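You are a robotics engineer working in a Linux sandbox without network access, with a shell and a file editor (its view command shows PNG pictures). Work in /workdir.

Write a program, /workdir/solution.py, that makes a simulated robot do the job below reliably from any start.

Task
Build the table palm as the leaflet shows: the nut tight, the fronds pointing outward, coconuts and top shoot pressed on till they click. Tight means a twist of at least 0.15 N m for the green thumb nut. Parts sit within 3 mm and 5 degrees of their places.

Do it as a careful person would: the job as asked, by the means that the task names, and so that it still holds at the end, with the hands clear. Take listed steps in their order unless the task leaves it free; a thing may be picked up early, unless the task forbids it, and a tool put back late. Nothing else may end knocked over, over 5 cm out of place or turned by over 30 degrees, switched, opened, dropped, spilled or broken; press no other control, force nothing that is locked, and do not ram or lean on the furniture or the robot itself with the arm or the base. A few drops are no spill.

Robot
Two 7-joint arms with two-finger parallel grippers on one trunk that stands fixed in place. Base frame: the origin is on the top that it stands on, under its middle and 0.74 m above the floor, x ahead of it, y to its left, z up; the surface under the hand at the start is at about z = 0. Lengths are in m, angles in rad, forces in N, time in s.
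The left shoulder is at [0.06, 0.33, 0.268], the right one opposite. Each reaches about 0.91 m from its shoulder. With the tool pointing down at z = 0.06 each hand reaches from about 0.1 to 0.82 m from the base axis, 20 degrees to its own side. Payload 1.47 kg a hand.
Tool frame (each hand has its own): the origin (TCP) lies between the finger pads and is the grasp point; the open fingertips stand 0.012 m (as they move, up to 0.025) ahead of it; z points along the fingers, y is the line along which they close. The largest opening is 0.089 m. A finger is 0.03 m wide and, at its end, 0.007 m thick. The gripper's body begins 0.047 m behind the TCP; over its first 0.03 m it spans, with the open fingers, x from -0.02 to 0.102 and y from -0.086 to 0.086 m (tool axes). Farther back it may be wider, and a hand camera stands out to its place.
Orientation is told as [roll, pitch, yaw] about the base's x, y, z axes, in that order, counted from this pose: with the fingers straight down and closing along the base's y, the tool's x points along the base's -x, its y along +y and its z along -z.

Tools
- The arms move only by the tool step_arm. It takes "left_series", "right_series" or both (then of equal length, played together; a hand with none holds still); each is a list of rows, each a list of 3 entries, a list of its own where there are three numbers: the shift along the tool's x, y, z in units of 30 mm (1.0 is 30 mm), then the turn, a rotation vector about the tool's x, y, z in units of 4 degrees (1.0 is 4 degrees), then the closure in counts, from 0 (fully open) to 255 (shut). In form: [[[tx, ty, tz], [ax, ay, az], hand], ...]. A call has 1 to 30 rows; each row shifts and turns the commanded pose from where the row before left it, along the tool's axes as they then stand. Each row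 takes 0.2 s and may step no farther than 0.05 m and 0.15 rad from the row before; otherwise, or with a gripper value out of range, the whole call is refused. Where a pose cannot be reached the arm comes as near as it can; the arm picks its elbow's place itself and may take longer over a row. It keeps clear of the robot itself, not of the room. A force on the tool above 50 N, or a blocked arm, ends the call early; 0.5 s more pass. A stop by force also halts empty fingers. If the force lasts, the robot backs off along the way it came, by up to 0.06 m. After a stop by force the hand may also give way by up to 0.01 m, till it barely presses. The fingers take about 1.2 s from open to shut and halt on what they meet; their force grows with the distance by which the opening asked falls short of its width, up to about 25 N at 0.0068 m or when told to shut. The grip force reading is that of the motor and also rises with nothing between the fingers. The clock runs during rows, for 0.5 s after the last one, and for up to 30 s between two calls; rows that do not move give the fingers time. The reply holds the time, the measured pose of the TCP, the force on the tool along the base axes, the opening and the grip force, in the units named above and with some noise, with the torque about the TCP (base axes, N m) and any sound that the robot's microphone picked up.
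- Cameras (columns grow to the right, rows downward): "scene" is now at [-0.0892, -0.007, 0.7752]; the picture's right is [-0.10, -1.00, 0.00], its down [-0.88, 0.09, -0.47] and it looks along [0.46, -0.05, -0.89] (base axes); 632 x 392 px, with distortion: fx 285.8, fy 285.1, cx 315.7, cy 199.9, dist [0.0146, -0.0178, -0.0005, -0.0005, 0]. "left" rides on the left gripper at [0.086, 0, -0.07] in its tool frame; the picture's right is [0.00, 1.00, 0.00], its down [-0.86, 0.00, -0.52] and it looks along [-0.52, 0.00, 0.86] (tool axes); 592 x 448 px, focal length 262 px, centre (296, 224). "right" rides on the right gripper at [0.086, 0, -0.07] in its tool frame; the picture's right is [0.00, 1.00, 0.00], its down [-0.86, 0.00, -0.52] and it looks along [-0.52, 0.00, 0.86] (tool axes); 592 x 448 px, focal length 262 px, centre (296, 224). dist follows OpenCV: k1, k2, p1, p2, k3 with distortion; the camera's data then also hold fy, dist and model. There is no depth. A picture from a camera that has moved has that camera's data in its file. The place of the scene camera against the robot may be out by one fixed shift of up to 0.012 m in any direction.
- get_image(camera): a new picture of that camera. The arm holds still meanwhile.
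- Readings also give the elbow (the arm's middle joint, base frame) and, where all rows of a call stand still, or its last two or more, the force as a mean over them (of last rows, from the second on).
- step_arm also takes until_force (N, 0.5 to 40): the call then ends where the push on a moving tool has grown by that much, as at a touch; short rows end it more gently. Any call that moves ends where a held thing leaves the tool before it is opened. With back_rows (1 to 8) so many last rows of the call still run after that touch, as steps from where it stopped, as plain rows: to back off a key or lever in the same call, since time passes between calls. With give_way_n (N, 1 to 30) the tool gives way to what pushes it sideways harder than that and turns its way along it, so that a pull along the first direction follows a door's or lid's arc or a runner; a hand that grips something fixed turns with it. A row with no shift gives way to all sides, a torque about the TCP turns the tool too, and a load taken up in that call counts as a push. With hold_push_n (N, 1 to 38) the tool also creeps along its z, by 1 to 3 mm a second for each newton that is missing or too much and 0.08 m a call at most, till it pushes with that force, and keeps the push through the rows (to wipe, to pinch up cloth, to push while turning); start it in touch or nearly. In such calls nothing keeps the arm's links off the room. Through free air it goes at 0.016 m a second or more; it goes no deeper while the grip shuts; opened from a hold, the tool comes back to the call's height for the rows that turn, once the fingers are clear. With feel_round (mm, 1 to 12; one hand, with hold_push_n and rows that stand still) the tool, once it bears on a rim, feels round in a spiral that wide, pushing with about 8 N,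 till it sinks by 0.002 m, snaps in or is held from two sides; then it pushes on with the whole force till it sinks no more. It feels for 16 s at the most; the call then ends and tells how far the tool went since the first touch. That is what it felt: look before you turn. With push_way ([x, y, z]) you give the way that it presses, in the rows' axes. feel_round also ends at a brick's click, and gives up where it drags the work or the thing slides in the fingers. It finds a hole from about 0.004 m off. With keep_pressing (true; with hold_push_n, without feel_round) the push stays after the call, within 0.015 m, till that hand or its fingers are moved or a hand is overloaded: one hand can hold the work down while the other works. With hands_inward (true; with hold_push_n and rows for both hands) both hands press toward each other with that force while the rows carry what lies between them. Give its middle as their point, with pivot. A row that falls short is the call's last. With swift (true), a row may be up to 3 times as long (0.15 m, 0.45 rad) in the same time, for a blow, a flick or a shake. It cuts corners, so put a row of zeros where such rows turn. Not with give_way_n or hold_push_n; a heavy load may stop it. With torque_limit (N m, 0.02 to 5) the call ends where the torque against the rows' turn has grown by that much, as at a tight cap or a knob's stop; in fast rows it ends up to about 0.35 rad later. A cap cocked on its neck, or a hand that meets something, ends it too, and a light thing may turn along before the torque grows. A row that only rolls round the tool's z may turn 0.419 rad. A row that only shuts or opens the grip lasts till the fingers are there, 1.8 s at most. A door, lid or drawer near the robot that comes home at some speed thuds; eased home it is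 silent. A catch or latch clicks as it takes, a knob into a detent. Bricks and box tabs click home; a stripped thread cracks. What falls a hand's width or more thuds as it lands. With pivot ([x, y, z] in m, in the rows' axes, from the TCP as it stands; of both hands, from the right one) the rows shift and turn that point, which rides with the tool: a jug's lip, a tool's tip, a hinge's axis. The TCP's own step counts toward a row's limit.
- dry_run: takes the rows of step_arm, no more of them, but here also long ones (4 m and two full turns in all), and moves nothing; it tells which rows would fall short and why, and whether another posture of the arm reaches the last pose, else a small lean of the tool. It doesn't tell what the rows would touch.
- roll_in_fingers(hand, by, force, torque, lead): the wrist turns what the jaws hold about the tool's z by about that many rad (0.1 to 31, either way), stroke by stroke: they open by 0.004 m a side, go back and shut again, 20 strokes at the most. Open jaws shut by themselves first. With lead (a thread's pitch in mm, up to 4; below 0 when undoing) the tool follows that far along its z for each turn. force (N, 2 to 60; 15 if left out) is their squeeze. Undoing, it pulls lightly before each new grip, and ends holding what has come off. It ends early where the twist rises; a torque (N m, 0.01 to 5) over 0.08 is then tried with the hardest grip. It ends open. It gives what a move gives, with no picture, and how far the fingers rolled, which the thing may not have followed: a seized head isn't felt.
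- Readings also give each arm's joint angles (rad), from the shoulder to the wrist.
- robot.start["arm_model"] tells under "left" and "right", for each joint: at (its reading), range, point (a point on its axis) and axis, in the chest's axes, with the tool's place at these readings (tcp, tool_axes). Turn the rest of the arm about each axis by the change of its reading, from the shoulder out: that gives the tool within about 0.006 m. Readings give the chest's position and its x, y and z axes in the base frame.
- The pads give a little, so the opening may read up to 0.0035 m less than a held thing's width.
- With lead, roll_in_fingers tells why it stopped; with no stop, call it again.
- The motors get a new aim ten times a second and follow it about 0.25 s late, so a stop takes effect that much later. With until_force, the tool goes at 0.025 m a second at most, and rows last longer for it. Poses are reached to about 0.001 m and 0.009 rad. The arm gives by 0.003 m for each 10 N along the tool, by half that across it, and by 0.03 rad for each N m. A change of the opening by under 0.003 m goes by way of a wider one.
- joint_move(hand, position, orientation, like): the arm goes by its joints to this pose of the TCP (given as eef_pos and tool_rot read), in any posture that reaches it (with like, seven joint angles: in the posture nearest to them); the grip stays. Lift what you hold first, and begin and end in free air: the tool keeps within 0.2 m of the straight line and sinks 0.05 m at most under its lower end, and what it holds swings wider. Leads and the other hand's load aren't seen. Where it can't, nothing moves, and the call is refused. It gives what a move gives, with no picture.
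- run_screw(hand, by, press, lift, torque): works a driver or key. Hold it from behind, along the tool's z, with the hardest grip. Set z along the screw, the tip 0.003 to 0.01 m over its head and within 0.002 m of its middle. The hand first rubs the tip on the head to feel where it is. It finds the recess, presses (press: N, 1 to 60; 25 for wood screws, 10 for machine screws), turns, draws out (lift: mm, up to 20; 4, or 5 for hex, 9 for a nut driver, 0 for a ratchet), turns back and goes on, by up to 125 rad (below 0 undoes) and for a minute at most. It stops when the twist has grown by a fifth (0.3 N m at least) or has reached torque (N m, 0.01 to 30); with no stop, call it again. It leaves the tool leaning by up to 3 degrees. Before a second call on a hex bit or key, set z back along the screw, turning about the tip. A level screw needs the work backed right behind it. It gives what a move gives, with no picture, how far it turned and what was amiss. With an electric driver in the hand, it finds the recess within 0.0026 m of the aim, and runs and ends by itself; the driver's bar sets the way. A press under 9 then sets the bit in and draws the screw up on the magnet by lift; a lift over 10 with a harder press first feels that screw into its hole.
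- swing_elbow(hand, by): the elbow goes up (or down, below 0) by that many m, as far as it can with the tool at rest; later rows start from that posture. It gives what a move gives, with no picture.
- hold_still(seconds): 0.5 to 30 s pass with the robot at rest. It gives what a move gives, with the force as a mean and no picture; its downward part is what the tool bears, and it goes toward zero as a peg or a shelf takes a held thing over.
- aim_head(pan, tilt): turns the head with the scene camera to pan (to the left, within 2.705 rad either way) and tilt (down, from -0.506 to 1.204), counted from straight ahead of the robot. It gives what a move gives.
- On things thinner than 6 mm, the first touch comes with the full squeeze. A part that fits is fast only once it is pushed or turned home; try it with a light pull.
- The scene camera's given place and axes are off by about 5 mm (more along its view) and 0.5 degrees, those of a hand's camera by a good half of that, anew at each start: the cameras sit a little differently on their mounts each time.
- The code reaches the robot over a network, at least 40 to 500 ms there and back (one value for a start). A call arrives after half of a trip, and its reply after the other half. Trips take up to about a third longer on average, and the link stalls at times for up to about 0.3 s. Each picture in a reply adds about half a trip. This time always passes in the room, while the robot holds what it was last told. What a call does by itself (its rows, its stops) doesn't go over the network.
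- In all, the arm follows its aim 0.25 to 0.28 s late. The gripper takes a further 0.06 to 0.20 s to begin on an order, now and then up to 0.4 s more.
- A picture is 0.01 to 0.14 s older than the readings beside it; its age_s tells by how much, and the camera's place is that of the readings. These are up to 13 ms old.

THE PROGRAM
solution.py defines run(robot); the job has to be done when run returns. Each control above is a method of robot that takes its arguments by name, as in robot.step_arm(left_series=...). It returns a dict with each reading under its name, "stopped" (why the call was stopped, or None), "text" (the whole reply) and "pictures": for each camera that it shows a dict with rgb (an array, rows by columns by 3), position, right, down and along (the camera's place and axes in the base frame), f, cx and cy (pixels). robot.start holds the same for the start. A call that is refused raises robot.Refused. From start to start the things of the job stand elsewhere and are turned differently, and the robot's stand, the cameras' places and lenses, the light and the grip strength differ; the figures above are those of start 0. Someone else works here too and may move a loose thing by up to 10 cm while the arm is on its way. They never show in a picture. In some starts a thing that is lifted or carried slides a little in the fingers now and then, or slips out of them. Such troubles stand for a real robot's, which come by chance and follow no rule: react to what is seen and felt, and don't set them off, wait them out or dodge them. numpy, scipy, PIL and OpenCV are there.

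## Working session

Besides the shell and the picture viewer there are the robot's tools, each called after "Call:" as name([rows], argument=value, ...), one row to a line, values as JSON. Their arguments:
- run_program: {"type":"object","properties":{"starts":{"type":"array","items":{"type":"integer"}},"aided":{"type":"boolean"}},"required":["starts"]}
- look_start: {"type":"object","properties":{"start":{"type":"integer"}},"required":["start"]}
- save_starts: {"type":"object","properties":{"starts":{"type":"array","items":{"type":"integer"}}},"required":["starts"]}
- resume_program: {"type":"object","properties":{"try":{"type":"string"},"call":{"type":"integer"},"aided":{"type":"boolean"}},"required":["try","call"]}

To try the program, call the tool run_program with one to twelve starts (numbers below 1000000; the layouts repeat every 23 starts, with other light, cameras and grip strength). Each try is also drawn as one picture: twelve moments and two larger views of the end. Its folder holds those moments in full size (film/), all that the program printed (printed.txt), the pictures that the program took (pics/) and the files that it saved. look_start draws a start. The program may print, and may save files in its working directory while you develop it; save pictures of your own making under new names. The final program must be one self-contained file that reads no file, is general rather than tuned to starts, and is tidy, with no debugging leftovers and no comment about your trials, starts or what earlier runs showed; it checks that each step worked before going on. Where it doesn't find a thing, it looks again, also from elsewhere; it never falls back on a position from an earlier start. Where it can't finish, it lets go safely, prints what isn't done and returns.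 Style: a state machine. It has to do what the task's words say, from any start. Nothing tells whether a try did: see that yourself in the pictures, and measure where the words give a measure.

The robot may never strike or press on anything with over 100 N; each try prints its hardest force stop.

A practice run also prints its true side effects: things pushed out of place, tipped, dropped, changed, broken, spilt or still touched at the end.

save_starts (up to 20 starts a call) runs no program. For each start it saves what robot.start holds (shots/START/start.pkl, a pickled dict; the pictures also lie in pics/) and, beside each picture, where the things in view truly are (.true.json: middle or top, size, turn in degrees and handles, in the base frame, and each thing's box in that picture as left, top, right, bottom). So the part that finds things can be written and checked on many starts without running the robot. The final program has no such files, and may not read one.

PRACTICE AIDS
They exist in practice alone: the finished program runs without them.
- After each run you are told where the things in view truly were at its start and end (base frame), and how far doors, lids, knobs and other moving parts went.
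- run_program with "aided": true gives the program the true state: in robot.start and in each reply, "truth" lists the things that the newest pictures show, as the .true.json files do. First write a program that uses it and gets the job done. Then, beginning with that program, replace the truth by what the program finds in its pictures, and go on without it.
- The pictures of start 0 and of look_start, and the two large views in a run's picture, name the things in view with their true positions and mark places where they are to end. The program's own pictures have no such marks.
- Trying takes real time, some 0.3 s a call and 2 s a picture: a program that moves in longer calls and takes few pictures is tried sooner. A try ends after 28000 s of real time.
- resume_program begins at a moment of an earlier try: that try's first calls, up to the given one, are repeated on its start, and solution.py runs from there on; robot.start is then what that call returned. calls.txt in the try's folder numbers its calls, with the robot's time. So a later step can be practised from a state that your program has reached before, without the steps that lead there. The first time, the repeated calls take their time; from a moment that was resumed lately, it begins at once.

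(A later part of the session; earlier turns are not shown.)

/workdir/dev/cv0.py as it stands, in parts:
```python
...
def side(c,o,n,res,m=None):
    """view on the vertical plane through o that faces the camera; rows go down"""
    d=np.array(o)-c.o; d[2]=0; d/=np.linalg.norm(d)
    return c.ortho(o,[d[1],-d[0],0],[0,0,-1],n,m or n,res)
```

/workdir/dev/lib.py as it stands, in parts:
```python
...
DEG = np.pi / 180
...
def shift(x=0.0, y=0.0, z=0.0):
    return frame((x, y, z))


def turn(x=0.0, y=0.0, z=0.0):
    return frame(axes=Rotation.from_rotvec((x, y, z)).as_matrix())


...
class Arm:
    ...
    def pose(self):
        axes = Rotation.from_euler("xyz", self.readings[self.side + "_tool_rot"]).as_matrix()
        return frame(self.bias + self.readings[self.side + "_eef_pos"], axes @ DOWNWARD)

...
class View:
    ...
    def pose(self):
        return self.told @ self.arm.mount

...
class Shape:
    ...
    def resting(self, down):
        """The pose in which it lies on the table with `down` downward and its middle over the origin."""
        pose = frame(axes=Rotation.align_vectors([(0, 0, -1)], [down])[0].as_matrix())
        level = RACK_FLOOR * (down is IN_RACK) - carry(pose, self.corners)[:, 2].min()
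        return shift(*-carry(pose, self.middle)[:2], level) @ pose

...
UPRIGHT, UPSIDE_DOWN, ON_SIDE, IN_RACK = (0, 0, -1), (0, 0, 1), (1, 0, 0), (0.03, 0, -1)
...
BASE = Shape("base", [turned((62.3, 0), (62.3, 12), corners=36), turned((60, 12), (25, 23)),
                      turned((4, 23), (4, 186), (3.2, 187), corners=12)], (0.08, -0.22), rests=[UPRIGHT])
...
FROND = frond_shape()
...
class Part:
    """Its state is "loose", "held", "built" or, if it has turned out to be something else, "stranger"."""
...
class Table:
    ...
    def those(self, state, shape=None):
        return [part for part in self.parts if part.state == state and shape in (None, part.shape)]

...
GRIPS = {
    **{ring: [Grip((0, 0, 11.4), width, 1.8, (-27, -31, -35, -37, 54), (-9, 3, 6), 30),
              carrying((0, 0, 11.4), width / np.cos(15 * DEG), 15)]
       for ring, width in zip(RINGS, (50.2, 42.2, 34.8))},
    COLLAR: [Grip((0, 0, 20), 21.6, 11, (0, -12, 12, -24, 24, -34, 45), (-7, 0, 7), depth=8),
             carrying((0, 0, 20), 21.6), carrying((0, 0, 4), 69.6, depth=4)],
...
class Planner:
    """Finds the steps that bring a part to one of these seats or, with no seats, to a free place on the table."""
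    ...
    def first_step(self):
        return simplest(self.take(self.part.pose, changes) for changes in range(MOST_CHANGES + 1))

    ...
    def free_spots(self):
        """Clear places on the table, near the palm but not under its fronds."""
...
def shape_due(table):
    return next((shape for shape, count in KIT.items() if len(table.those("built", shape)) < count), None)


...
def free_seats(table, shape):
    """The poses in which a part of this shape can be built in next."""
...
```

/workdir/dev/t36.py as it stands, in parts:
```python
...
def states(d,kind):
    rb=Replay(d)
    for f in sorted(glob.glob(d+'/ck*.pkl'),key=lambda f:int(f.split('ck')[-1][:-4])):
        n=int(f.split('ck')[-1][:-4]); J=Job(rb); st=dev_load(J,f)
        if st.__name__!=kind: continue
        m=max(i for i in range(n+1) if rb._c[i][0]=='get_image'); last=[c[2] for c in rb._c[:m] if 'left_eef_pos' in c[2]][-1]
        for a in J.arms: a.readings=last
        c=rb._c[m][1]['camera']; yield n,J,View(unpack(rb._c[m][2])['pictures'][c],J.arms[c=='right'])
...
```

```bash
cd /workdir/dev; cat src/b_arm.py src/d_hand.py src/g_terrain.py
```

```text
# ---------------------------------------------------------------- arms

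OPEN, SHUT = 0.0885, 0.0
ROWS_PER_CALL = 30
HIGH = 0.4
PLAIN_RANGE = np.array([[-4, 4], [-1.2, 4], [-4, 4], [0.45, 4], [-2.35, 2.35], [0.1, 4], [-2.95, 2.95]])


def fingertip(gap):
    """How far the fingertips stand ahead of the TCP at this opening."""
    return np.interp(gap, [0, .008, .019, .037, .054, .072, .0885],
                     [.0238, .0243, .0244, .0236, .0214, .0175, .0113])


class Arm:
    """One arm: its kinematics, the pose it was last told, and its moves."""

    def __init__(self, robot, side):
        self.robot, self.side, self.readings = robot, side, robot.start
        model = robot.start["arm_model"][side]
        chest = frame(robot.start["chest position"], np.transpose(robot.start["chest axes"]))
        self.rest = np.array(model["at"])
        self.limits = np.clip(model["range"], PLAIN_RANGE[:, :1], PLAIN_RANGE[:, 1:])
        self.axes = unit(np.array(model["axis"]) @ chest[:3, :3].T)
        self.pivots = carry(chest, model["point"])
        self.rest_pose = chest @ frame(model["tcp"], Rotation.from_matrix(np.transpose(model["tool_axes"])).as_matrix())
        self.shoulder = self.pivots[0]
        self.outward = np.sign(self.shoulder[1])
        self.bias = np.zeros(3)
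        self.mount = np.eye(4)
        self.closure, self.heard = 0, []
        self.aim, self.aim_weight = self.pose, 1

    @property
    def pose(self):
        axes = Rotation.from_euler("xyz", self.readings[self.side + "_tool_rot"]).as_matrix()
        return frame(self.bias + self.readings[self.side + "_eef_pos"], axes @ DOWNWARD)

    @property
    def joints(self):
        return np.array(self.readings[self.side + "_joint angles"])

    @property
    def gap(self):
        return self.readings[self.side + "_finger_gap"]

    @property
    def force(self):
        return np.array(self.readings[self.side + "_ft_force"])

    @property
    def twist(self):
        return self.polar(self.pose, self.joints[6])[3]

    @property
    def drift(self):
        """How far the joints have wandered from the plain posture, in which the elbow is on top."""
        return np.abs(self.joints - self.postures(self.pose[None])[0][0])[[2, 4, 5]].max()

    @property
    def parking(self):
        return self.from_polar(0.46, self.outward * 70 * DEG, HIGH)

    @property
    def parked(self):
        return norm(self.aim[:3, 3] - self.parking[:3, 3]) < 0.03

    def chain(self, joints):
        """Tool poses, joint axes and joint pivots for a stack of postures."""
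        link = np.tile(np.eye(4), (len(joints), 1, 1))
        axes, pivots = [], []
        for axis, pivot, angles in zip(self.axes, self.pivots, (joints - self.rest).T):
            axes.append(link[:, :3, :3] @ axis)
            pivots.append(carry(link, pivot))
            hinge = np.tile(np.eye(4), (len(joints), 1, 1))
            hinge[:, :3, :3] = Rotation.from_rotvec(np.outer(angles, axis)).as_matrix()
            hinge[:, :3, 3] = pivot - hinge[:, :3, :3] @ pivot
            link = link @ hinge
        return link @ self.rest_pose, np.stack(axes, 1), np.stack(pivots, 1)

    def links(self, joints):
        """Points along the forearm and the wrist, for a stack of postures."""
        poses, _, pivots = self.chain(joints)
        share = np.linspace(0, 1, 8)[:, None, None]
        spans = [(pivots[:, 3], pivots[:, 5]), (pivots[:, 5], poses[:, :3, 3] - 0.25 * poses[:, :3, 2])]
        return np.concatenate([start + share * (end - start) for start, end in spans]).swapaxes(0, 1)

    def postures(self, poses):
        """The plain postures for a stack of tool poses, and each one's room to its limits (below 0: out of reach)."""
        wrists = poses[:, :3, 3] - 0.15 * poses[:, :3, 2] - self.shoulder
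        bearing = heading(wrists)
        twist = wrap(tool_angles(poses)[0] - bearing)
        lean = np.arcsin(np.clip(np.sum(poses[:, :2, 2] * unit(wrists[:, :2]), axis=1), -1, 1))
        zero = np.zeros(len(poses))
        lift = np.interp(norm(wrists[:, :2]), [0.2, 0.45, 0.72], [-0.5, 0.2, 0.9])
        bend = np.interp(norm(wrists[:, :2]), [0.2, 0.45, 0.72], [2.9, 2.2, 1.0])
        joints = np.c_[-self.outward * bearing, lift, zero, bend, zero, np.pi - lift - bend - lean,
                       self.outward * twist]
        free = [0, 1, 3, 4, 5, 6]
        for _ in range(14):
            reached, axes, pivots = self.chain(joints)
            error = np.c_[poses[:, :3, 3] - reached[:, :3, 3],
                          0.3 * spin(poses[:, :3, :3] @ np.swapaxes(reached[:, :3, :3], 1, 2))]
            levers = np.concatenate([np.cross(axes, reached[:, None, :3, 3] - pivots), 0.3 * axes], 2)[:, free]
            normal = levers @ np.swapaxes(levers, 1, 2) + 1e-4 * np.eye(6)
            step = np.linalg.solve(normal, levers @ error[..., None])[..., 0]
            joints[:, free] += step / np.maximum(1, np.abs(step).max(1) / 0.5)[:, None]
        room = np.minimum(joints - self.limits[:, 0], self.limits[:, 1] - joints)
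        return joints, np.where(norm(error) < 1 * MM, room.min(1), -1.0)

    def polar(self, pose, wound=None):
        """Radius, bearing and height about the shoulder, the hand's twist against that bearing, tilt and roll."""
        offset = pose[:3, 3] - self.shoulder
        yaw, tilt, roll = tool_angles(pose)
        twist = yaw - heading(offset)
        near = 0.0 if wound is None else self.outward * wound
        return np.array([norm(offset[:2]), heading(offset), pose[2, 3], near + wrap(twist - near), tilt, roll])

    def from_polar(self, radius, bearing, height, twist=0.0, tilt=0.0, roll=0.0):
        x, y = self.shoulder[:2] + radius * np.array([np.cos(bearing), np.sin(bearing)])
        return tool_pose((x, y, height), bearing + twist, tilt, roll)

    def sweep(self, stations):
        """Poses that lead round the shoulder from one polar station through the others."""
        poses = []
        for start, end in zip(stations, stations[1:]):
            change = end - start
            length = norm(np.array([change[0], change[1] * max(start[0], end[0]), change[2]]))
            turning = max(abs(change[1] + change[3]), abs(change[3]), abs(change[1])) + norm(change[4:])
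            count = int(max(1, np.ceil(length / 0.034), np.ceil(turning / 0.135)))
            poses += [self.from_polar(*(start + change * k / count)) for k in range(1, count + 1)]
        return poses

    def arc(self, goal):
        """Poses that lead to goal without winding the wrist past its ends."""
        return self.sweep([self.polar(self.aim, self.joints[6]), self.polar(goal)])

    def rows(self, poses, start=None):
        rows, before = [], self.aim if start is None else start
        for pose in poses:
            step = inverse(before) @ pose
            rows.append([(step[:3, 3] / 0.03).tolist(), (spin(step) / (4 * DEG)).tolist(), self.closure])
            before = pose
        return rows

    def reaches(self, poses):
        """Whether the robot itself says that it can follow these poses."""
        stride = int(np.ceil(len(poses) / ROWS_PER_CALL))
        reply = self.robot.dry_run(**{self.side + "_series": self.rows(poses[::-1][::stride][::-1])})
        return not reply.get(self.side + " hand would fall short")

    def note(self, reply, aim=None):
        """Takes a reply in; without `aim` the commanded pose is unknown and is taken from the readings."""
        self.readings = reply
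        self.heard += re.findall(r"\w+", " ".join(re.findall(r"heard:(.*)", reply["text"])))
        if aim is None:
            self.aim, self.aim_weight = self.pose, 1
        else:
            self.aim = aim
        return reply

    def play(self, poses, settle=1, **options):
        """Follows the poses, a row each; gives the last reply."""
        poses = list(poses) + [poses[-1]] * settle
        for begin in range(0, len(poses), ROWS_PER_CALL):
            part = poses[begin:begin + ROWS_PER_CALL]
            reply = self.robot.step_arm(**{self.side + "_series": self.rows(part)}, **options)
            if spoilt(reply) or "hold_push_n" in options or "give_way_n" in options:
                return self.note(reply)
            self.note(reply, part[-1])
        if settle > 1 and norm(self.force) < 2.5:
            self.aim_weight = min(self.aim_weight + 1, 8)
            self.aim = nudged(self.aim, difference(self.pose, self.aim) / self.aim_weight)
        return reply

    def swing_to(self, goal):
        """Goes to goal by the joints, into the plain posture; where the robot finds no such way, round the shoulder."""
        orientation = Rotation.from_matrix(goal[:3, :3] @ DOWNWARD).as_euler("xyz")
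        try:
            return self.note(self.robot.joint_move(hand=self.side, position=(goal[:3, 3] - self.bias).tolist(),
                                                   orientation=orientation.tolist(),
                                                   like=self.postures(goal[None])[0][0].tolist()))
        except self.robot.Refused:
            return self.play(self.arc(goal))

    def glide(self, goal, step=0.03, **options):
        return self.play(straight(self.aim, goal, step), **options)

    def close_in(self, goal, force=5):
        """Goes straight to goal, the last bit from where the tool is measured to be. False if it meets something."""
        way = self.aim[:3, 3] - goal[:3, 3]
        for pose in (shift(*unit(way) * min(norm(way), 4 * MM)) @ goal, goal):
            reply = self.glide(pose, 5 * MM, settle=2, until_force=force)
            if spoilt(reply):
                return False
            self.aim = self.pose
        return True

    def move_by(self, way, step=0.01, **options):
        return self.glide(shift(*way) @ self.aim, step, **options)

    def roll(self, angle, rate, **options):
        """Turns the tool about its own z by `rate` a row."""
        count = max(1, int(np.ceil(abs(angle) / rate)))
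        return self.play([self.aim @ turn(z=angle * k / count) for k in range(1, count + 1)], **options)

    def set_gap(self, gap):
        self.closure = 255 if gap <= SHUT else int(np.clip(round((0.0905 - gap) / 0.000358), 0, 255))
        return self.play([self.aim], settle=0)

    def load(self):
        """The weight that hangs on the tool."""
        force = self.play([self.aim] * 15, settle=0).get(self.side + "_mean force", np.zeros(3))
        log("load", force)  #D
        return -force[2]

    def look(self):
        view = View(self.robot.get_image(camera=self.side)["pictures"][self.side], self)
        correction = 0.6 * np.clip(view.tool[:3, 3] - self.pose[:3, 3], -1.5 * MM, 1.5 * MM)
        self.bias, self.aim = self.bias + correction, shift(*correction) @ self.aim
        return view


def spoilt(reply):
    """Whether a move was stopped or fell short."""
    return bool(reply["stopped"]) or "out of reach" in reply["text"]


def play_together(paths, settle=1):
    """Moves both arms at once, each along its own poses."""
    length = max(len(poses) for poses in paths.values()) + settle
    paths = {arm: list(poses) + [poses[-1]] * (length - len(poses)) for arm, poses in paths.items()}
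    for begin in range(0, length, ROWS_PER_CALL):
        parts = {arm: poses[begin:begin + ROWS_PER_CALL] for arm, poses in paths.items()}
        reply = next(iter(paths)).robot.step_arm(**{arm.side + "_series": arm.rows(parts[arm]) for arm in paths})
        for arm in paths:
            arm.note(reply, None if spoilt(reply) else parts[arm][-1])
        if spoilt(reply):
            return False
    return True


# ---------------------------------------------------------------- the hand's own shape

@lru_cache(maxsize=500)
def hand_solids(gap):
    """Corners of convex pieces that make up the hand, in the tool's frame."""
    tip, half = fingertip(gap), gap / 2
    solids = []
    for side in (1, -1):
        finger = np.vstack([grid((-.016, .016), (half + .0016, half + .007), (tip - .0013, tip - .038)),
                            grid((-.0145, .0145), (half,), (tip, tip - .036)),
                            grid((-.008, .008), (half + .012,), (tip - .015, tip - .04))])
        link = np.vstack([grid((-.012, .012), (half + .004, half + .017), (tip - .038,)),
                          grid((-.015, .015), (max(half - .006, 0), half + .038), (tip - .064,)),
                          grid((-.019, .019), (0, .055 + .7 * half), (-.068,)),
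                          grid((-.022, .022), (0, .052), (-.1,))])
        solids += [finger * (1, side, 1), link * (1, side, 1)]
    body = np.vstack([grid((-.021, .029), (-.049, .049), (-.045,)), grid((-.028, .033), (-.05, .05), (-.09,)),
                      grid((-.036, .036), (-.053, .053), (-.17,))])
    back = grid((-.054, -.03), (-.017, .017), (-.08, -.117))
    camera, bracket = (np.array([(x, y, z) for x, z in profile for y in (-width, width)]) for width, profile in (
        (.022, ((.112, -.086), (.097, -.062), (.068, -.077), (.085, -.101))),
        (.012, ((.085, -.099), (.076, -.083), (.033, -.106), (.033, -.123)))))
    wrist = lathe((.045, -.17), (.045, -.3), corners=8)
    return solids + [body, back, camera, bracket, wrist]


def finger_shape(gap):
    """The two pads and the plates that bear them, as the hand's camera sees them."""
    tip, half = fingertip(gap), gap / 2
    rounding = circle(2.5 * MM, 0, 12)[:, :2]
    pad = [(x + dx, y, tip + z + dz) for x, y, z in grid((-.012, .012), (half, half + .002), (-.0025, -.032))
           for dx, dz in rounding]
    plate = grid((-.0159, .0159), (half + .0016, half + .0069), (tip - .0013, tip - .036))
    return Shape("fingers", [np.array(solid) * (1, side, 1) for solid in (pad, plate) for side in (1, -1)])


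def calibrate(arm, views):
    """Finds how the camera really sits on the hand, from pictures of the open fingers."""
    fingers, tip = finger_shape(np.mean([view.gap for view in views])), fingertip(OPEN)
    placed, best = np.eye(4), -1.0
    for depth in np.arange(-20, 21, 2.5) * MM:
        trial = shift(*(LENS[:3, 2] * depth))
        evidence = []
        for view in views:
            points, normals, _ = fingers.outline(view, view.tool @ trial)
            pixels = view.project(carry(view.tool @ trial, points))
            dark = np.uint8(255 * np.clip((110 - view.colour.max(2)) / 40, 0, 1))
            ends = points[:, 2] > tip - np.where(points[:, 0] > 0, 0.012, 0.03)
            evidence.append(edge_evidence(view, dark, pixels[ends], normals[ends], 36))
        evidence = np.mean(evidence, 0)
        if evidence.max() > best:
            best, offset = evidence.max(), np.unravel_index(evidence.argmax(), evidence.shape)[::-1]
            distance = views[0].local(carry(views[0].tool @ trial, (0, 0, tip - 0.008)))[2]
            placed = shift(*(LENS[:3, :2] @ (np.array(offset) - 36) * distance / views[0].focal)) @ trial
    start, change = placed @ shift(z=tip), np.zeros(6)
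    for reach in (4, 3, 2, 1.5):
        found = []
        for view in views:
            match = matches(fingers, view.tool @ nudged(start, change) @ shift(z=-tip), view, reach,
                            np.ones_like(view.rgb[..., 0]))
            match[3] *= match[0][:, 2] > tip - np.where(match[0][:, 0] > 0, 0.012, 0.03)
            found.append(match)

        def residuals(values):
            trial = nudged(start, values) @ shift(z=-tip)
            return np.concatenate([misfit(view, view.tool @ trial, match) for view, match in zip(views, found)])

        change = solve(residuals, change, np.array([.005] * 3 + [.002, .002, .002]), reach / 5)
    arm.mount = inverse(LENS) @ inverse(nudged(start, change) @ shift(z=-tip)) @ LENS
    return best


# ---------------------------------------------------------------- what stands on the table

CELL = 4 * MM
MAP_CORNER = np.array([-0.4, -1.15])
MAP_CELLS = (400, 575)


def cells(points):
    index = np.floor((points[..., :2] - MAP_CORNER) / CELL).astype(int)
    return np.clip(index[..., 0], 0, MAP_CELLS[0] - 1), np.clip(index[..., 1], 0, MAP_CELLS[1] - 1)


def mark_footprint(mask, points, value=1):
    outline = cv2.convexHull((((points[:, :2] - MAP_CORNER) / CELL - 0.5)[:, ::-1] * 16).astype(np.int32))
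    return cv2.fillConvexPoly(mask, outline, float(value), shift=4)


def footprint(points, margin=0.0):
    """The map's cells under a convex solid."""
    return widened(mark_footprint(np.zeros(MAP_CELLS, np.uint8), points), margin) > 0


def widened(heights, margin):
    size = 2 * int(round(margin / CELL)) + 1
    return cv2.dilate(heights, cv2.getStructuringElement(cv2.MORPH_ELLIPSE, (size, size)))


class Scan:
    """What three pictures, taken side by side, show of the things' surfaces."""

    def __init__(self, views):
        self.views, self.view = views, views[0]
        self.points = surface_points(views)
        columns, rows = np.rint(self.view.project(self.points)).astype(int).T
        self.colours = self.view.colour[rows, columns]
        self.level = np.median(np.r_[0, self.points[np.abs(self.points[:, 2]) < 0.008, 2]])
        self.heights = np.full(self.view.rgb.shape[:2], -1, np.float32)
        self.heights[rows, columns] = self.points[:, 2]

    def verdict(self, points):
        """+1 for points that this scan sees too, -1 for points that it sees through."""
        pixels = np.rint(self.view.project(points))
        near = sample(cv2.dilate(self.heights, np.ones((7, 7))) + 1, pixels) - 1
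        here = sample(self.heights + 1, pixels) - 1
        tolerance = 0.008 + 0.1 * points[:, 2]
        return 1 * (np.abs(near - points[:, 2]) < tolerance) - 1 * ((here > -0.5) & (near < points[:, 2] - tolerance))

    def heights_apart_from(self, parts, others):
        """The height over each cell (NaN: not seen), without the parts and without what the other scans see through."""
        masks = np.zeros((2,) + self.heights.shape, np.uint8)
        for part in parts:
            for corners in part.solids:
                if self.view.local(corners)[:, 2].min() > 0.02:
                    self.view.paint(masks[int(corners[:, 2].max() > 0.07)], corners, 1)
        low, tall = (sample(widened(mask, 9 * CELL), self.view.project(self.points)) > 0 for mask in masks)
        points = self.points[(self.points[:, 2] > -0.015) & ~tall & ~(low & (self.points[:, 2] < 0.08))]
        raised = points[:, 2] > 0.012
        if raised.any():
            raised[raised] = sum(other.verdict(points[raised]) for other in others) < 0
        points = points[~raised]
        heights = np.full(MAP_CELLS, -1, np.float32)
        np.maximum.at(heights, cells(points), np.maximum(points[:, 2] - self.level, 0))
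        heights = np.minimum(heights, ndimage.rank_filter(heights, -3, 3))
        return np.where(heights < 0, np.nan, heights)


def tall_things(heights, unseen):
    """Things that stand high, their gaps filled. They may slope down on any side where no ground was seen."""
    tall = np.where(heights > 0.06, heights, 0)
    patches, _ = ndimage.label(widened(np.uint8(tall > 0), 5 * CELL))
    sizes = np.bincount(patches[tall > 0], minlength=patches.max() + 1)
    tall[sizes[patches] < 14] = 0
    slope = np.where(sizes[patches] > 150, tall, 0)
    distance, nearest = ndimage.distance_transform_edt(tall == 0, return_indices=True)
    nearby = np.minimum(tall[tuple(nearest)] + 1.7 * CELL * np.float32(distance), tall.max())
    for patch in np.nonzero(sizes > 150)[0]:
        outline = footprint(MAP_CORNER + (np.argwhere((patches == patch) & (tall > 0)) + 0.5) * CELL)
        tall = np.where(outline & (tall == 0), nearby, tall)
    for _ in range(20):
        slope = np.maximum(slope, widened(slope, 2 * CELL) - 3.5 * CELL)
    ground = ndimage.uniform_filter(np.float32(~unseen & (heights < 0.011)), 5) > 0.4
    return np.where(unseen & (widened(np.uint8(ground), 5 * CELL) == 0), np.maximum(slope, tall), tall)


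def low_things(heights, unseen, hidden):
    """Things that lie low. The scans show them too wide, so they are trimmed, except toward what is hidden."""
    heights = np.where(unseen, -widened(-widened(heights, 4 * CELL), 4 * CELL), heights)
    heights = np.where(hidden, 0.06, cv2.medianBlur(np.minimum(heights, 0.06), 5))
    heights = -widened(-heights, 2 * CELL)
    patches, _ = ndimage.label((heights > 0.009) & ~hidden)
    return heights * (patches > 0) * (np.bincount(patches.ravel())[patches] > 25)


class Relief:
    """Heights over the table, for keeping clear of things."""

    def __init__(self, heights, columns):
        self.heights, self.columns, self.cache = heights, columns, {}

    def clearance(self, points, margin, with_columns=True):
        """How far the lowest of each set of points stays above whatever lies within `margin` of it."""
        key = margin, with_columns
        if key not in self.cache:
            self.cache[key] = widened(np.maximum(self.heights, self.columns * with_columns), margin)
        return (points[..., 2] - self.cache[key][cells(points)]).min(-1)

    def hand_clearance(self, poses, gap):
        fingers, body = hand_points(round(gap, 3))
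        return np.minimum(self.clearance(carry(poses, fingers), CELL),
                          self.clearance(carry(poses, body), 2 * CELL) - 0.005)

    def arm_clearance(self, links):
        return self.clearance(links, 0.056, with_columns=False) - 0.056

    def open_sight(self, eyes, target, radius):
        """Whether nothing stands between each eye and a thing of this radius."""
        way = eyes - target
        steps = np.arange(radius + 0.012, 0.3, CELL)[:, None, None]
        points = target + np.minimum(steps, norm(way)[:, None]) * unit(way)
        return self.clearance(points.swapaxes(0, 1), 2 * CELL) > 0


def skin(solids, spacing):
    """Points on and in convex solids, at most about `spacing` apart."""
    points = []
    for solid in solids:
        for corners in solid[ConvexHull(solid).simplices]:
            count = int(np.ceil(norm(corners - np.roll(corners, 1, 0)).max() / spacing))
            shares = np.array([(a, b, count - a - b) for a in range(count + 1) for b in range(count + 1 - a)]) / count
            points.append(shares @ corners)
    points = np.vstack(solids + points)
    return points[np.unique(np.rint(points / spacing), axis=0, return_index=True)[1]]


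@lru_cache(maxsize=None)
def hand_outline(gap):
    return np.vstack(hand_solids(gap) + [skin(hand_solids(gap), 0.035)])


@lru_cache(maxsize=None)
def hand_points(gap):
    solids = hand_solids(gap)
    return (np.vstack([solids[0], solids[2], skin([solids[0], solids[2]], 0.006)]),
            skin([solids[1], solids[3], *solids[4:]], 0.016))
```

```bash
cd /workdir/dev; cat w4.py; echo ------; cat w5.py; echo ------; cat w6.py; echo -----; cat t36.py; echo -----; cat v3.py; echo ----; cat mk.sh; cat src/a_geometry.py | sed -n 1,123p
```

```text
from t36 import *
from t26 import nm
d='/workdir/runs/027_start182'
for n,J,v in states(d,'choose'):
    if n>=170: break
T=J.table
while shape_due(T) is not NUT:
    s=shape_due(T); q=T.those('loose',s)[0]; q.pose=free_seats(T,s)[0]; q.state='built'
p=Part(NUT,shift(0.0847,0.4343,0),confirmed=True,score=.6); T.admit(p)
t=time.time(); pl=Planner(T,p,free_seats(T,NUT)); q=pl.first_step(); print(time.time()-t)
print(dev_name(q,NUT),(np.array(tool_angles(q.tool))/DEG).round(),q.way_out, q.hold.opening)
for st in pl.takes(p.pose): print(nm(st,NUT),(np.array(tool_angles(st.tool))/DEG).round(),st.way_out.round(3), st.arm.postures(st.tool[None]))
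arm=q.arm
arm.reaches=lambda path:True
arm.aim=T.perch(arm,q.tool); arm.readings=dict(arm.readings); arm.readings['left_joint angles']=arm.postures(arm.aim[None])[0][0]; arm.readings['left_finger_gap']=q.hold.opening
path=T.route(arm,shift(*q.way_out)@q.tool,T.relief()); print(None if path is None else np.array([x[:3,3] for x in path]).round(3))
for a in J.arms:
    poses,costs=T.vantage_points(a,p.middle,NUT.radius,0.11+0.6*NUT.radius,(-25,-5,20,42),T.relief()); print(a.side,np.isfinite(costs).sum(),np.sort(costs)[:5])
    top=keystone(T)
    poses,costs=T.vantage_points(a,np.r_[top.pose[:2,3],ROD_TOP],0.03,0.3,(10,25,45),T.relief()); print(' palm',a.side,np.isfinite(costs).sum(),np.sort(costs)[:5])
# second survey sees it?
a=J.arms[0]
for sv in SURVEYS:
  o=[]
  for radius,bearing,tilt in sv:
    c=0
    for offset in ((0, 0), (0, 0.06), (0.06, 0)):
        b=bearing*DEG; st=shift(*turn(z=b)[:2,:2]@offset)@a.from_polar(radius,b,SURVEY_HEIGHT,tilt=tilt*DEG)
        w=copy.copy(v); w.__dict__.pop('free',None); w.arm=a; w.gap=0.0; w.tool=st; w.told=st@LENS
        c+=bool(w.local(p.middle)[2]>.05 and w.shows(w.project(circle(.015,.015,8,p.middle[:2]))).all())
    o.append(c)
  print(o)
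------
from t36 import *
d='/workdir/runs/028_start193'
for n,J,v in states(d,'choose'):
    if n>=500: break
arms,V=load_views(d)
for k in V: V[k].arm=J.arms[V[k].arm.side=='right']
p=min(J.table.parts,key=lambda p:norm(p.middle[:2]-(.533,-.282))); print(p.pose.round(4))
ks=[k for k in V if 500<k<=510]; print(ks)
vs=[V[k] for k in ks[:2]]
ims=[]
for i in range(4):
    sc,q=search(COCONUT,p.middle,vs,0.015,slice(i,i+1)); print(i,sc,None if q is None else (carry(q,COCONUT.middle)*1000).round(1),None if q is None else (q[:3,2]).round(2))
    if q is not None: ims+=[dev_crop(V[k],Part(COCONUT,q),'%d %.2f'%(i,merit(COCONUT,q,[V[k]]))) for k in ks]
q=refine(COCONUT,p.pose,vs,PROPPED); print('own',merit(COCONUT,q,vs),(carry(q,COCONUT.middle)*1000).round(1),q[:3,2].round(2))
ims+=[dev_crop(V[k],Part(COCONUT,q),'own %.2f'%(merit(COCONUT,q,[V[k]]))) for k in ks]
while len(ims)%6: ims.append(ims[0]*0)
top=np.vstack([np.hstack(ims[i:i+6]) for i in range(0,len(ims),6)])
full=np.hstack([cv2.resize(V[k].rgb[...,::-1],(480,363)) for k in ks])
cv2.imwrite('../v/a.png',np.vstack([full,top]))
------
from t36 import *
d='/workdir/runs/028_start198'
for n,J,v in states(d,'choose'):
    if n>=750: break
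arms,V=load_views(d)
ks=[556,559,563,759,762,766,775,780,788]
ks=[min(V,key=lambda k:abs(k-x)) for x in ks]; print(ks)
ims=[]
for k in ks:
    V[k].arm=J.arms[V[k].arm.side=='right']; v=V[k]; u=v.project(np.array([.335,.385,.02])); x,y=u.astype(int)
    im=cv2.copyMakeBorder(v.rgb[...,::-1],160,160,160,160,0)[y+40:y+280,x:x+320]
    im=cv2.resize(im,None,fx=1.5,fy=1.5,interpolation=cv2.INTER_CUBIC); cv2.putText(im,'%d %s'%(k,v.eye.round(2)),(3,14),0,.5,(0,255,255),1); ims.append(im)
cv2.imwrite('../v/a.png',np.vstack([np.hstack(ims[i:i+3]) for i in range(0,9,3)]))
pickle.dump(([V[k].told for k in ks]),open('/tmp/x.pkl','wb'))
T=J.table; i,j=cells(np.array([.335,.385])); r=35
print((T.clutter[i-8:i+14:2,j-16:j+16:2]*1000).round())
-----
from lib import *
import lib,glob
lib.log=lambda *a:None; lib.dev_show=lambda *a:None
def states(d,kind):
    rb=Replay(d)
    for f in sorted(glob.glob(d+'/ck*.pkl'),key=lambda f:int(f.split('ck')[-1][:-4])):
        n=int(f.split('ck')[-1][:-4]); J=Job(rb); st=dev_load(J,f)
        if st.__name__!=kind: continue
        m=max(i for i in range(n+1) if rb._c[i][0]=='get_image'); last=[c[2] for c in rb._c[:m] if 'left_eef_pos' in c[2]][-1]
        for a in J.arms: a.readings=last
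        c=rb._c[m][1]['camera']; yield n,J,View(unpack(rb._c[m][2])['pictures'][c],J.arms[c=='right'])
if __name__=='__main__':
  for d in sorted(glob.glob('/workdir/runs/%s*'%sys.argv[1])):
    o=[]
    for n,J,v in states(d,'enter'):
        top=max([p for p in J.table.those('built') if p.shape not in PLUGGED and p.shape is not NUT],key=lambda p:p.pose[2,3])
        w=v.without(J.part.solids); pose=refine(top.shape,top.pose,[w],ON_TABLE)
        far=max(merit(top.shape,refine(top.shape,shift(*c)@top.pose,[w],ON_TABLE),[w]) for c in circle(.02,0,6))
        o.append('%s>%s %.2f/%.2f/%.2f %.1f'%(J.part.shape.name[:3],top.shape.name[:3],merit(top.shape,top.pose,[w]),merit(top.shape,pose,[w]),far,norm(pose[:2,3]-top.pose[:2,3])*1000))
    print(d[-2:],' | '.join(o))
-----
from t36 import *
d='/workdir/runs/'+sys.argv[1]
for n,J,v in states(d,'choose'):
    if n>=int(sys.argv[2]): break
T=J.table; xy=np.array([float(x) for x in sys.argv[3:5]])/1000
p=min(T.parts,key=lambda p:norm(p.middle[:2]-xy)); p.failures=[]
pl=Planner(T,p); lying=p.pose; own=carry(lying,shape_points(p.shape)); near=pl.surroundings(lying)
for grip in GRIPS[p.shape]:
    A=[h for h in holds(grip,lying) if fits(p.shape,h)]
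    for arm in T.arms:
        tools=lying@np.array([h.pose for h in A]); c=T.judge(arm,tools,A[0].width+NARROW,pl.ground)
        for h,x,tool in zip(A,c,tools):
            if not np.isfinite(x): continue
            gap=h.width+NARROW; o=[]
            for way in (STAND_OFF*way_up(tool),-0.05*tool[:3,2],-0.11*tool[:3,2]):
                passed=np.array([shift(*s*way)@tool for s in np.linspace(0,1,5)])
                o.append('g%4.0f own%4.0f end%4.0f hd%4.1f/%5.1f j%4.1f'%(1e3*pl.ground.hand_clearance(passed,gap).min(),1e3*pl.all.clearance(own+way,0),1e3*pl.all.hand_clearance(passed[-1:],gap)[0],1e3*hand_distance(tool,gap,own,way),1e3*hand_distance(tool,gap,near,way),T.judge(arm,passed[-1:],gap,pl.all)[0]))
            print(arm.side[0],'ab'[GRIPS[p.shape].index(grip)],h.family[2:4],'yaw %4.0f'%(tool_angles(tool)[0]/DEG),'c%.1f'%x,' | '.join(o))
----
#!/bin/bash
# mk.sh: lib.py only; mk.sh dev [extra.py]: solution.py with the development aids; mk.sh final: the clean solution.py
cd /workdir/dev
cat src/*.py rec.py > lib.py
if [ "$1" = dev ]; then cat lib.py ${@:2} > ../solution.py; python3 -m py_compile ../solution.py; fi
if [ "$1" = final ]; then cat src/*.py | grep -v '#D$' > ../solution.py; python3 -m py_compile ../solution.py; fi
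"""Builds the table palm: rings, collar, coconuts, crown, nut, fronds and top shoot."""
import copy
import itertools
import re
from dataclasses import dataclass, field
from functools import cached_property, lru_cache

import cv2
import numpy as np
from scipy import ndimage
from scipy.spatial import ConvexHull
from scipy.spatial.transform import Rotation

MM = 0.001
DEG = np.pi / 180
UP = np.array([0, 0, 1.0])
DOWNWARD = np.diag([-1.0, 1.0, -1.0])


class Setback(Exception):
    """A step did not work out; the state machine decides how to go on."""


# ---------------------------------------------------------------- geometry

def first(pair):
    return pair[0]


def frame(position=(0, 0, 0), axes=np.eye(3)):
    pose = np.eye(4)
    pose[:3, :3], pose[:3, 3] = axes, position
    return pose


def shift(x=0.0, y=0.0, z=0.0):
    return frame((x, y, z))


def turn(x=0.0, y=0.0, z=0.0):
    return frame(axes=Rotation.from_rotvec((x, y, z)).as_matrix())


def inverse(pose):
    return np.linalg.inv(pose)


def carry(pose, points):
    """Points of a frame (or of a stack of frames) in the frame above it."""
    moved = np.asarray(points, float) @ np.swapaxes(pose[..., :3, :3], -1, -2)
    return moved + (pose[..., None, :3, 3] if np.ndim(points) > 1 else pose[..., :3, 3])


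def spin(axes):
    return Rotation.from_matrix(axes[..., :3, :3]).as_rotvec()


def difference(pose, origin):
    """Shift and turn, along the base's axes, that lead from origin to pose."""
    return np.r_[pose[:3, 3] - origin[:3, 3], spin(pose[:3, :3] @ origin[:3, :3].T)]


def nudged(pose, change):
    return frame(pose[:3, 3] + change[:3], turn(*change[3:])[:3, :3] @ pose[:3, :3])


def norm(vectors):
    return np.linalg.norm(vectors, axis=-1)


def unit(vectors):
    return vectors / np.maximum(norm(vectors), 1e-12)[..., None]


def wrap(angle, period=2 * np.pi):
    return (angle + period / 2) % period - period / 2


def heading(vector):
    return np.arctan2(vector[..., 1], vector[..., 0])


def angle_between(a, b):
    return np.arccos(np.clip(np.sum(unit(np.asarray(a, float)) * unit(np.asarray(b, float)), axis=-1), -1, 1))


def tool_pose(position, yaw, tilt=0.0, roll=0.0):
    """Fingers down, the camera on the side `yaw`; a positive tilt raises the camera."""
    return shift(*position) @ turn(z=yaw + np.pi) @ turn(x=roll, y=tilt) @ frame(axes=DOWNWARD)


def tool_angles(pose):
    """The yaw, tilt and roll that tool_pose takes."""
    axes = pose[..., :3, :3] @ DOWNWARD
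    yaw = np.arctan2(axes[..., 1, 0] - axes[..., 0, 1], axes[..., 0, 0] + axes[..., 1, 1])
    lean = spin(Rotation.from_rotvec(np.multiply.outer(-yaw, (0, 0, 1.0))).as_matrix() @ axes)
    return wrap(yaw - np.pi), lean[..., 1], lean[..., 0]


def straight(start, goal, step=0.03, swing=0.1):
    """Poses on the straight way from start to goal, the start left out."""
    change = difference(goal, start)
    count = int(max(1, np.ceil(norm(change[:3]) / step - 1e-6), np.ceil(norm(change[3:]) / swing - 1e-6)))
    return [nudged(start, change * k / count) for k in range(1, count + 1)]


def distance_to_segment(points, start, end):
    way = np.subtract(end, start)
    return norm(points - start - np.clip((points - start) @ way / (way @ way), 0, 1)[..., None] * way)


def circle(radius, z, corners=36, centre=(0, 0)):
    angles = np.arange(corners) * 2 * np.pi / corners
    return np.c_[centre[0] + radius * np.cos(angles), centre[1] + radius * np.sin(angles), np.full(corners, z)]


def lathe(*profile, corners=36):
    return np.vstack([circle(radius, z, corners) for radius, z in profile])


def grid(xs, ys, zs):
    return np.array(list(itertools.product(xs, ys, zs)), float)
```

```bash
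cd /workdir/dev; cat > x1.py <<'EOF'
from t36 import *
import copy as cp
d='/workdir/runs/'+sys.argv[1]
for n,J,v in states(d,'choose'):
    if len(J.table.those('built'))>=1: break
T=J.table
want=sys.argv[2].split(',')
print('palm',T.those('built',BASE)[0].pose[:2,3])
def name(q,s):
    o=[]
    while q: o.append('%s%s%d'%(q.kind[0],q.arm.side[0],GRIPS[s].index(q.hold.grip))); q=q.then
    return '>'.join(o)
done=set()
while shape_due(T):
    s=shape_due(T)
    L=T.those('loose',s)
    if not L: T.parts.append(Part(s,shift(0.9,0.9,0),confirmed=True)); L=T.those('loose',s)
    p=L[0]
    if s not in done and (want==['all'] or s.name.split()[0] in want):
        done.add(s)
        spots=Planner(T,p).free_spots()[:1]+[np.array([0.192,-0.022])]
        for i,rest in enumerate(s.rests):
            if rest is IN_RACK or (i==0 and s is not FROND): continue
            for spot in spots:
                o=[]
                for yaw in (10,100,190,280):
                    p.pose=shift(*spot)@turn(z=yaw*DEG)@s.resting(rest)
                    t=time.time(); q=Planner(T,p,free_seats(T,s)).first_step()
                    o.append('%s %.0f (%.0fs)'%(name(q,s),q.cost,time.time()-t) if q else 'NONE (%.0fs)'%(time.time()-t))
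                print(s.name,rest,spot.round(2),' | '.join(o),flush=True)
    p.pose=free_seats(T,s)[0]; p.state='built'
EOF
export OMP_NUM_THREADS=1 OPENBLAS_NUM_THREADS=1
(timeout 500 python3 x1.py 028_start205 large,small,collar,coconut > /tmp/x1a.txt 2>&1 &) ; timeout 500 python3 x1.py 028_start205 crown,nut,top,frond > /tmp/x1b.txt 2>&1; cat /tmp/x1a.txt /tmp/x1b.txt
```

```text
palm [0.2698 0.2199]
large ring (0, 0, 1) [ 0.32 -0.03] tl1>hr0>mr0 7 (2s) | tl1>hr0>mr0 6 (2s) | tl1>hr0>mr0 6 (2s) | tl1>hr0>mr0 7 (2s)
large ring (0, 0, 1) [ 0.19 -0.02] tl1>hr0>mr0 6 (2s) | tl1>hr0>mr0 6 (2s) | tr1>hl0>ml0 7 (2s) | tr1>hl0>ml0 7 (2s)
large ring (1, 0, 0) [ 0.32 -0.03] tr1>pr1>tl0>ml0 4 (1s) | tl1>hr0>mr0 4 (2s) | tl1>hr0>mr0 4 (3s) | tr1>hl0>ml0 4 (2s)
large ring (1, 0, 0) [ 0.19 -0.02] tr1>pr1>tl0>ml0 4 (2s) | tl1>hr0>mr0 4 (2s) | tl1>hr0>mr0 4 (3s) | tr1>hl0>ml0 4 (3s)
small ring (0, 0, 1) [ 0.16 -0.03] tl1>hr0>mr0 6 (1s) | tl1>hr0>mr0 6 (1s) | tl1>hr0>mr0 6 (1s) | tl1>hr0>mr0 6 (1s)
small ring (0, 0, 1) [ 0.19 -0.02] tr1>hl0>ml0 6 (1s) | tr1>hl0>ml0 6 (1s) | tr1>hl0>ml0 6 (1s) | tr1>hl0>ml0 6 (1s)
small ring (1, 0, 0) [ 0.16 -0.03] tr0>mr0 3 (0s) | tr0>mr0 4 (0s) | tr1>pr1>tl0>ml0 4 (1s) | tr0>mr0 4 (0s)
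small ring (1, 0, 0) [ 0.19 -0.02] tr0>mr0 3 (0s) | tr0>mr0 3 (0s) | tr1>pr1>tl0>ml0 4 (1s) | tl0>ml0 3 (0s)
collar (0, 0, 1) [ 0.16 -0.03] tr2>hl0>ml0 5 (2s) | tr2>hl0>ml0 5 (2s) | tr2>hl0>ml0 5 (2s) | tl2>hr0>mr0 5 (2s)
collar (0, 0, 1) [ 0.19 -0.02] tr2>hl0>ml0 5 (2s) | tr2>hl0>ml0 5 (2s) | tr2>hl0>ml0 5 (2s) | tl2>hr0>mr0 5 (2s)
collar (0.675, 0, 0.737) [ 0.16 -0.03] tl2>hr0>mr0 3 (2s) | tl2>hr0>mr0 4 (2s) | tl2>hr0>mr0 4 (2s) | tl2>hr0>mr0 3 (2s)
collar (0.675, 0, 0.737) [ 0.19 -0.02] tl2>hr0>mr0 3 (2s) | tr2>hl0>ml0 3 (2s) | tl2>hr0>mr0 4 (2s) | tl2>hr0>mr0 3 (2s)
coconut (0.84, 0, -0.54) [ 0.16 -0.03] tl0>ml0 3 (0s) | tr1>pr1>tl0>ml0 4 (2s) | tr1>pr1>tr0>mr0 5 (1s) | tr0>mr0 4 (0s)
coconut (0.84, 0, -0.54) [ 0.19 -0.02] tl0>ml0 3 (0s) | tr1>pr1>tl0>ml0 4 (2s) | tr1>pr1>tr0>mr0 5 (1s) | tr0>mr0 4 (0s)
coconut (1, 0, 0) [ 0.16 -0.03] tr1>pr1>tr0>mr0 5 (1s) | tr1>pr1>tr0>mr0 5 (1s) | tl1>pl1>tr1>pr1>tr0>mr0 6 (2s) | tl1>pl1>tr0>mr0 6 (1s)
coconut (1, 0, 0) [ 0.19 -0.02] tr1>pr1>tr0>mr0 5 (1s) | tr1>pr1>tr0>mr0 5 (1s) | tl1>pl1>tl0>ml0 6 (1s) | tl1>pl1>tr0>mr0 6 (1s)
coconut (0.75, 0, 0.66) [ 0.16 -0.03] tl1>pl1>tr1>pr1>tr0>mr0 7 (5s) | tr1>pr1>tr1>pr1>tr0>mr0 8 (5s) | tl1>pl1>tl1>pl1>tl0>ml0 7 (5s) | tl1>pl1>tr1>pr1>tr0>mr0 7 (5s)
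coconut (0.75, 0, 0.66) [ 0.19 -0.02] tl1>pl1>tr1>pr1>tr0>mr0 7 (5s) | tr1>pr1>tr1>pr1>tr0>mr0 8 (5s) | tl1>pl1>tl1>pl1>tl0>ml0 7 (5s) | tl1>pl1>tr1>pr1>tr0>mr0 7 (5s)
palm [0.2698 0.2199]
crown (0, 0, 1) [ 0.18 -0.01] tr1>hl0>ml0 6 (3s) | tr1>hl0>ml0 6 (2s) | tr1>hl0>ml0 6 (2s) | tr1>hl0>ml0 6 (2s)
crown (0, 0, 1) [ 0.19 -0.02] tr1>hl0>ml0 6 (2s) | tr1>hl0>ml0 6 (2s) | tr1>hl0>ml0 6 (2s) | tr1>hl0>ml0 6 (2s)
crown (0.39, 0, 0.92) [ 0.18 -0.01] tl1>hr0>mr0 5 (2s) | tr1>hl0>ml0 6 (2s) | tr1>hl0>ml0 7 (2s) | tl1>hr0>mr0 5 (2s)
crown (0.39, 0, 0.92) [ 0.19 -0.02] tl1>hr0>mr0 5 (2s) | tr1>hl0>ml0 6 (2s) | tr1>hl0>ml0 7 (2s) | tl1>hr0>mr0 5 (2s)
nut (0, 0, 1) [ 0.16 -0.03] tr1>hl1>pl1>tr0>mr0 5 (7s) | tr1>hl1>pl1>tr0>mr0 5 (8s) | tr1>hl1>pl1>tr0>mr0 5 (7s) | tr1>hl1>pl1>tr0>mr0 5 (7s)
nut (0, 0, 1) [ 0.19 -0.02] tl1>hr1>pr1>tr0>mr0 5 (7s) | tr1>hl1>pl1>tr0>mr0 5 (7s) | tl1>hr1>pr1>tr0>mr0 5 (7s) | tr1>hl1>pl1>tr0>mr0 5 (7s)
nut (1, 0, 0) [ 0.16 -0.03] NONE (39s) | NONE (43s) | NONE (38s) | NONE (42s)
nut (1, 0, 0) [ 0.19 -0.02] NONE (42s) | NONE (44s) | NONE (42s) | NONE (44s)
frond (0.2, 0, -0.98) [0.2  0.03] tl0>ml0 8 (0s) | tl0>ml0 2 (0s) | tl0>ml0 2 (0s) | tr0>mr0 2 (0s)
frond (0.2, 0, -0.98) [ 0.19 -0.02] tl0>ml0 8 (0s) | tl0>ml0 2 (0s) | tl0>ml0 2 (0s) | tr0>mr0 2 (0s)
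frond (-0.09, 0.37, 0.93) [0.2  0.03] tl2>hr0>mr0 7 (1s) | tr2>hl0>ml0 7 (1s) | tr2>hl0>ml0 7 (1s) | tl2>hr0>mr0 7 (1s)
frond (-0.09, 0.37, 0.93) [ 0.19 -0.02] tl2>hr0>mr0 7 (1s) | tr2>hl0>ml0 7 (1s) | tr2>hl0>ml0 7 (1s) | tl2>hr0>mr0 7 (1s)
frond (-0.09, -0.37, 0.93) [0.2  0.03] tr2>hl0>ml0 7 (1s) | tr2>hl0>ml0 7 (1s) | tl2>hr0>mr0 7 (1s) | tl2>hr0>mr0 7 (1s)
frond (-0.09, -0.37, 0.93) [ 0.19 -0.02] tr2>hl0>ml0 7 (1s) | tl2>hr0>mr0 6 (2s) | tl2>hr0>mr0 7 (1s) | tr2>hl0>ml0 7 (1s)
frond (0.1, 0.91, -0.39) [0.2  0.03] tl3>hr0>mr0 6 (2s) | tl3>hr0>mr0 6 (2s) | tr3>hl0>ml0 6 (2s) | tl3>hr0>mr0 6 (2s)
frond (0.1, 0.91, -0.39) [ 0.19 -0.02] tl3>hr0>mr0 6 (2s) | tl3>hr0>mr0 6 (2s) | tr3>hl0>ml0 6 (2s) | tl3>hr0>mr0 6 (2s)
frond (0.1, -0.91, -0.39) [0.2  0.03] tr3>hl0>ml0 6 (1s) | tr3>hl0>ml0 6 (2s) | tl3>hr0>mr0 6 (1s) | tr3>hl0>ml0 6 (2s)
frond (0.1, -0.91, -0.39) [ 0.19 -0.02] tr3>hl0>ml0 6 (1s) | tr3>hl0>ml0 7 (2s) | tl3>hr0>mr0 6 (2s) | tr3>hl0>ml0 6 (2s)
top shoot (0.86, 0.5, -0.07) [ 0.22 -0.05] tl1>hr0>mr0 3 (2s) | tl1>hr0>mr0 3 (3s) | tl1>hr0>mr0 4 (3s) | tl1>hr0>mr0 4 (3s)
```

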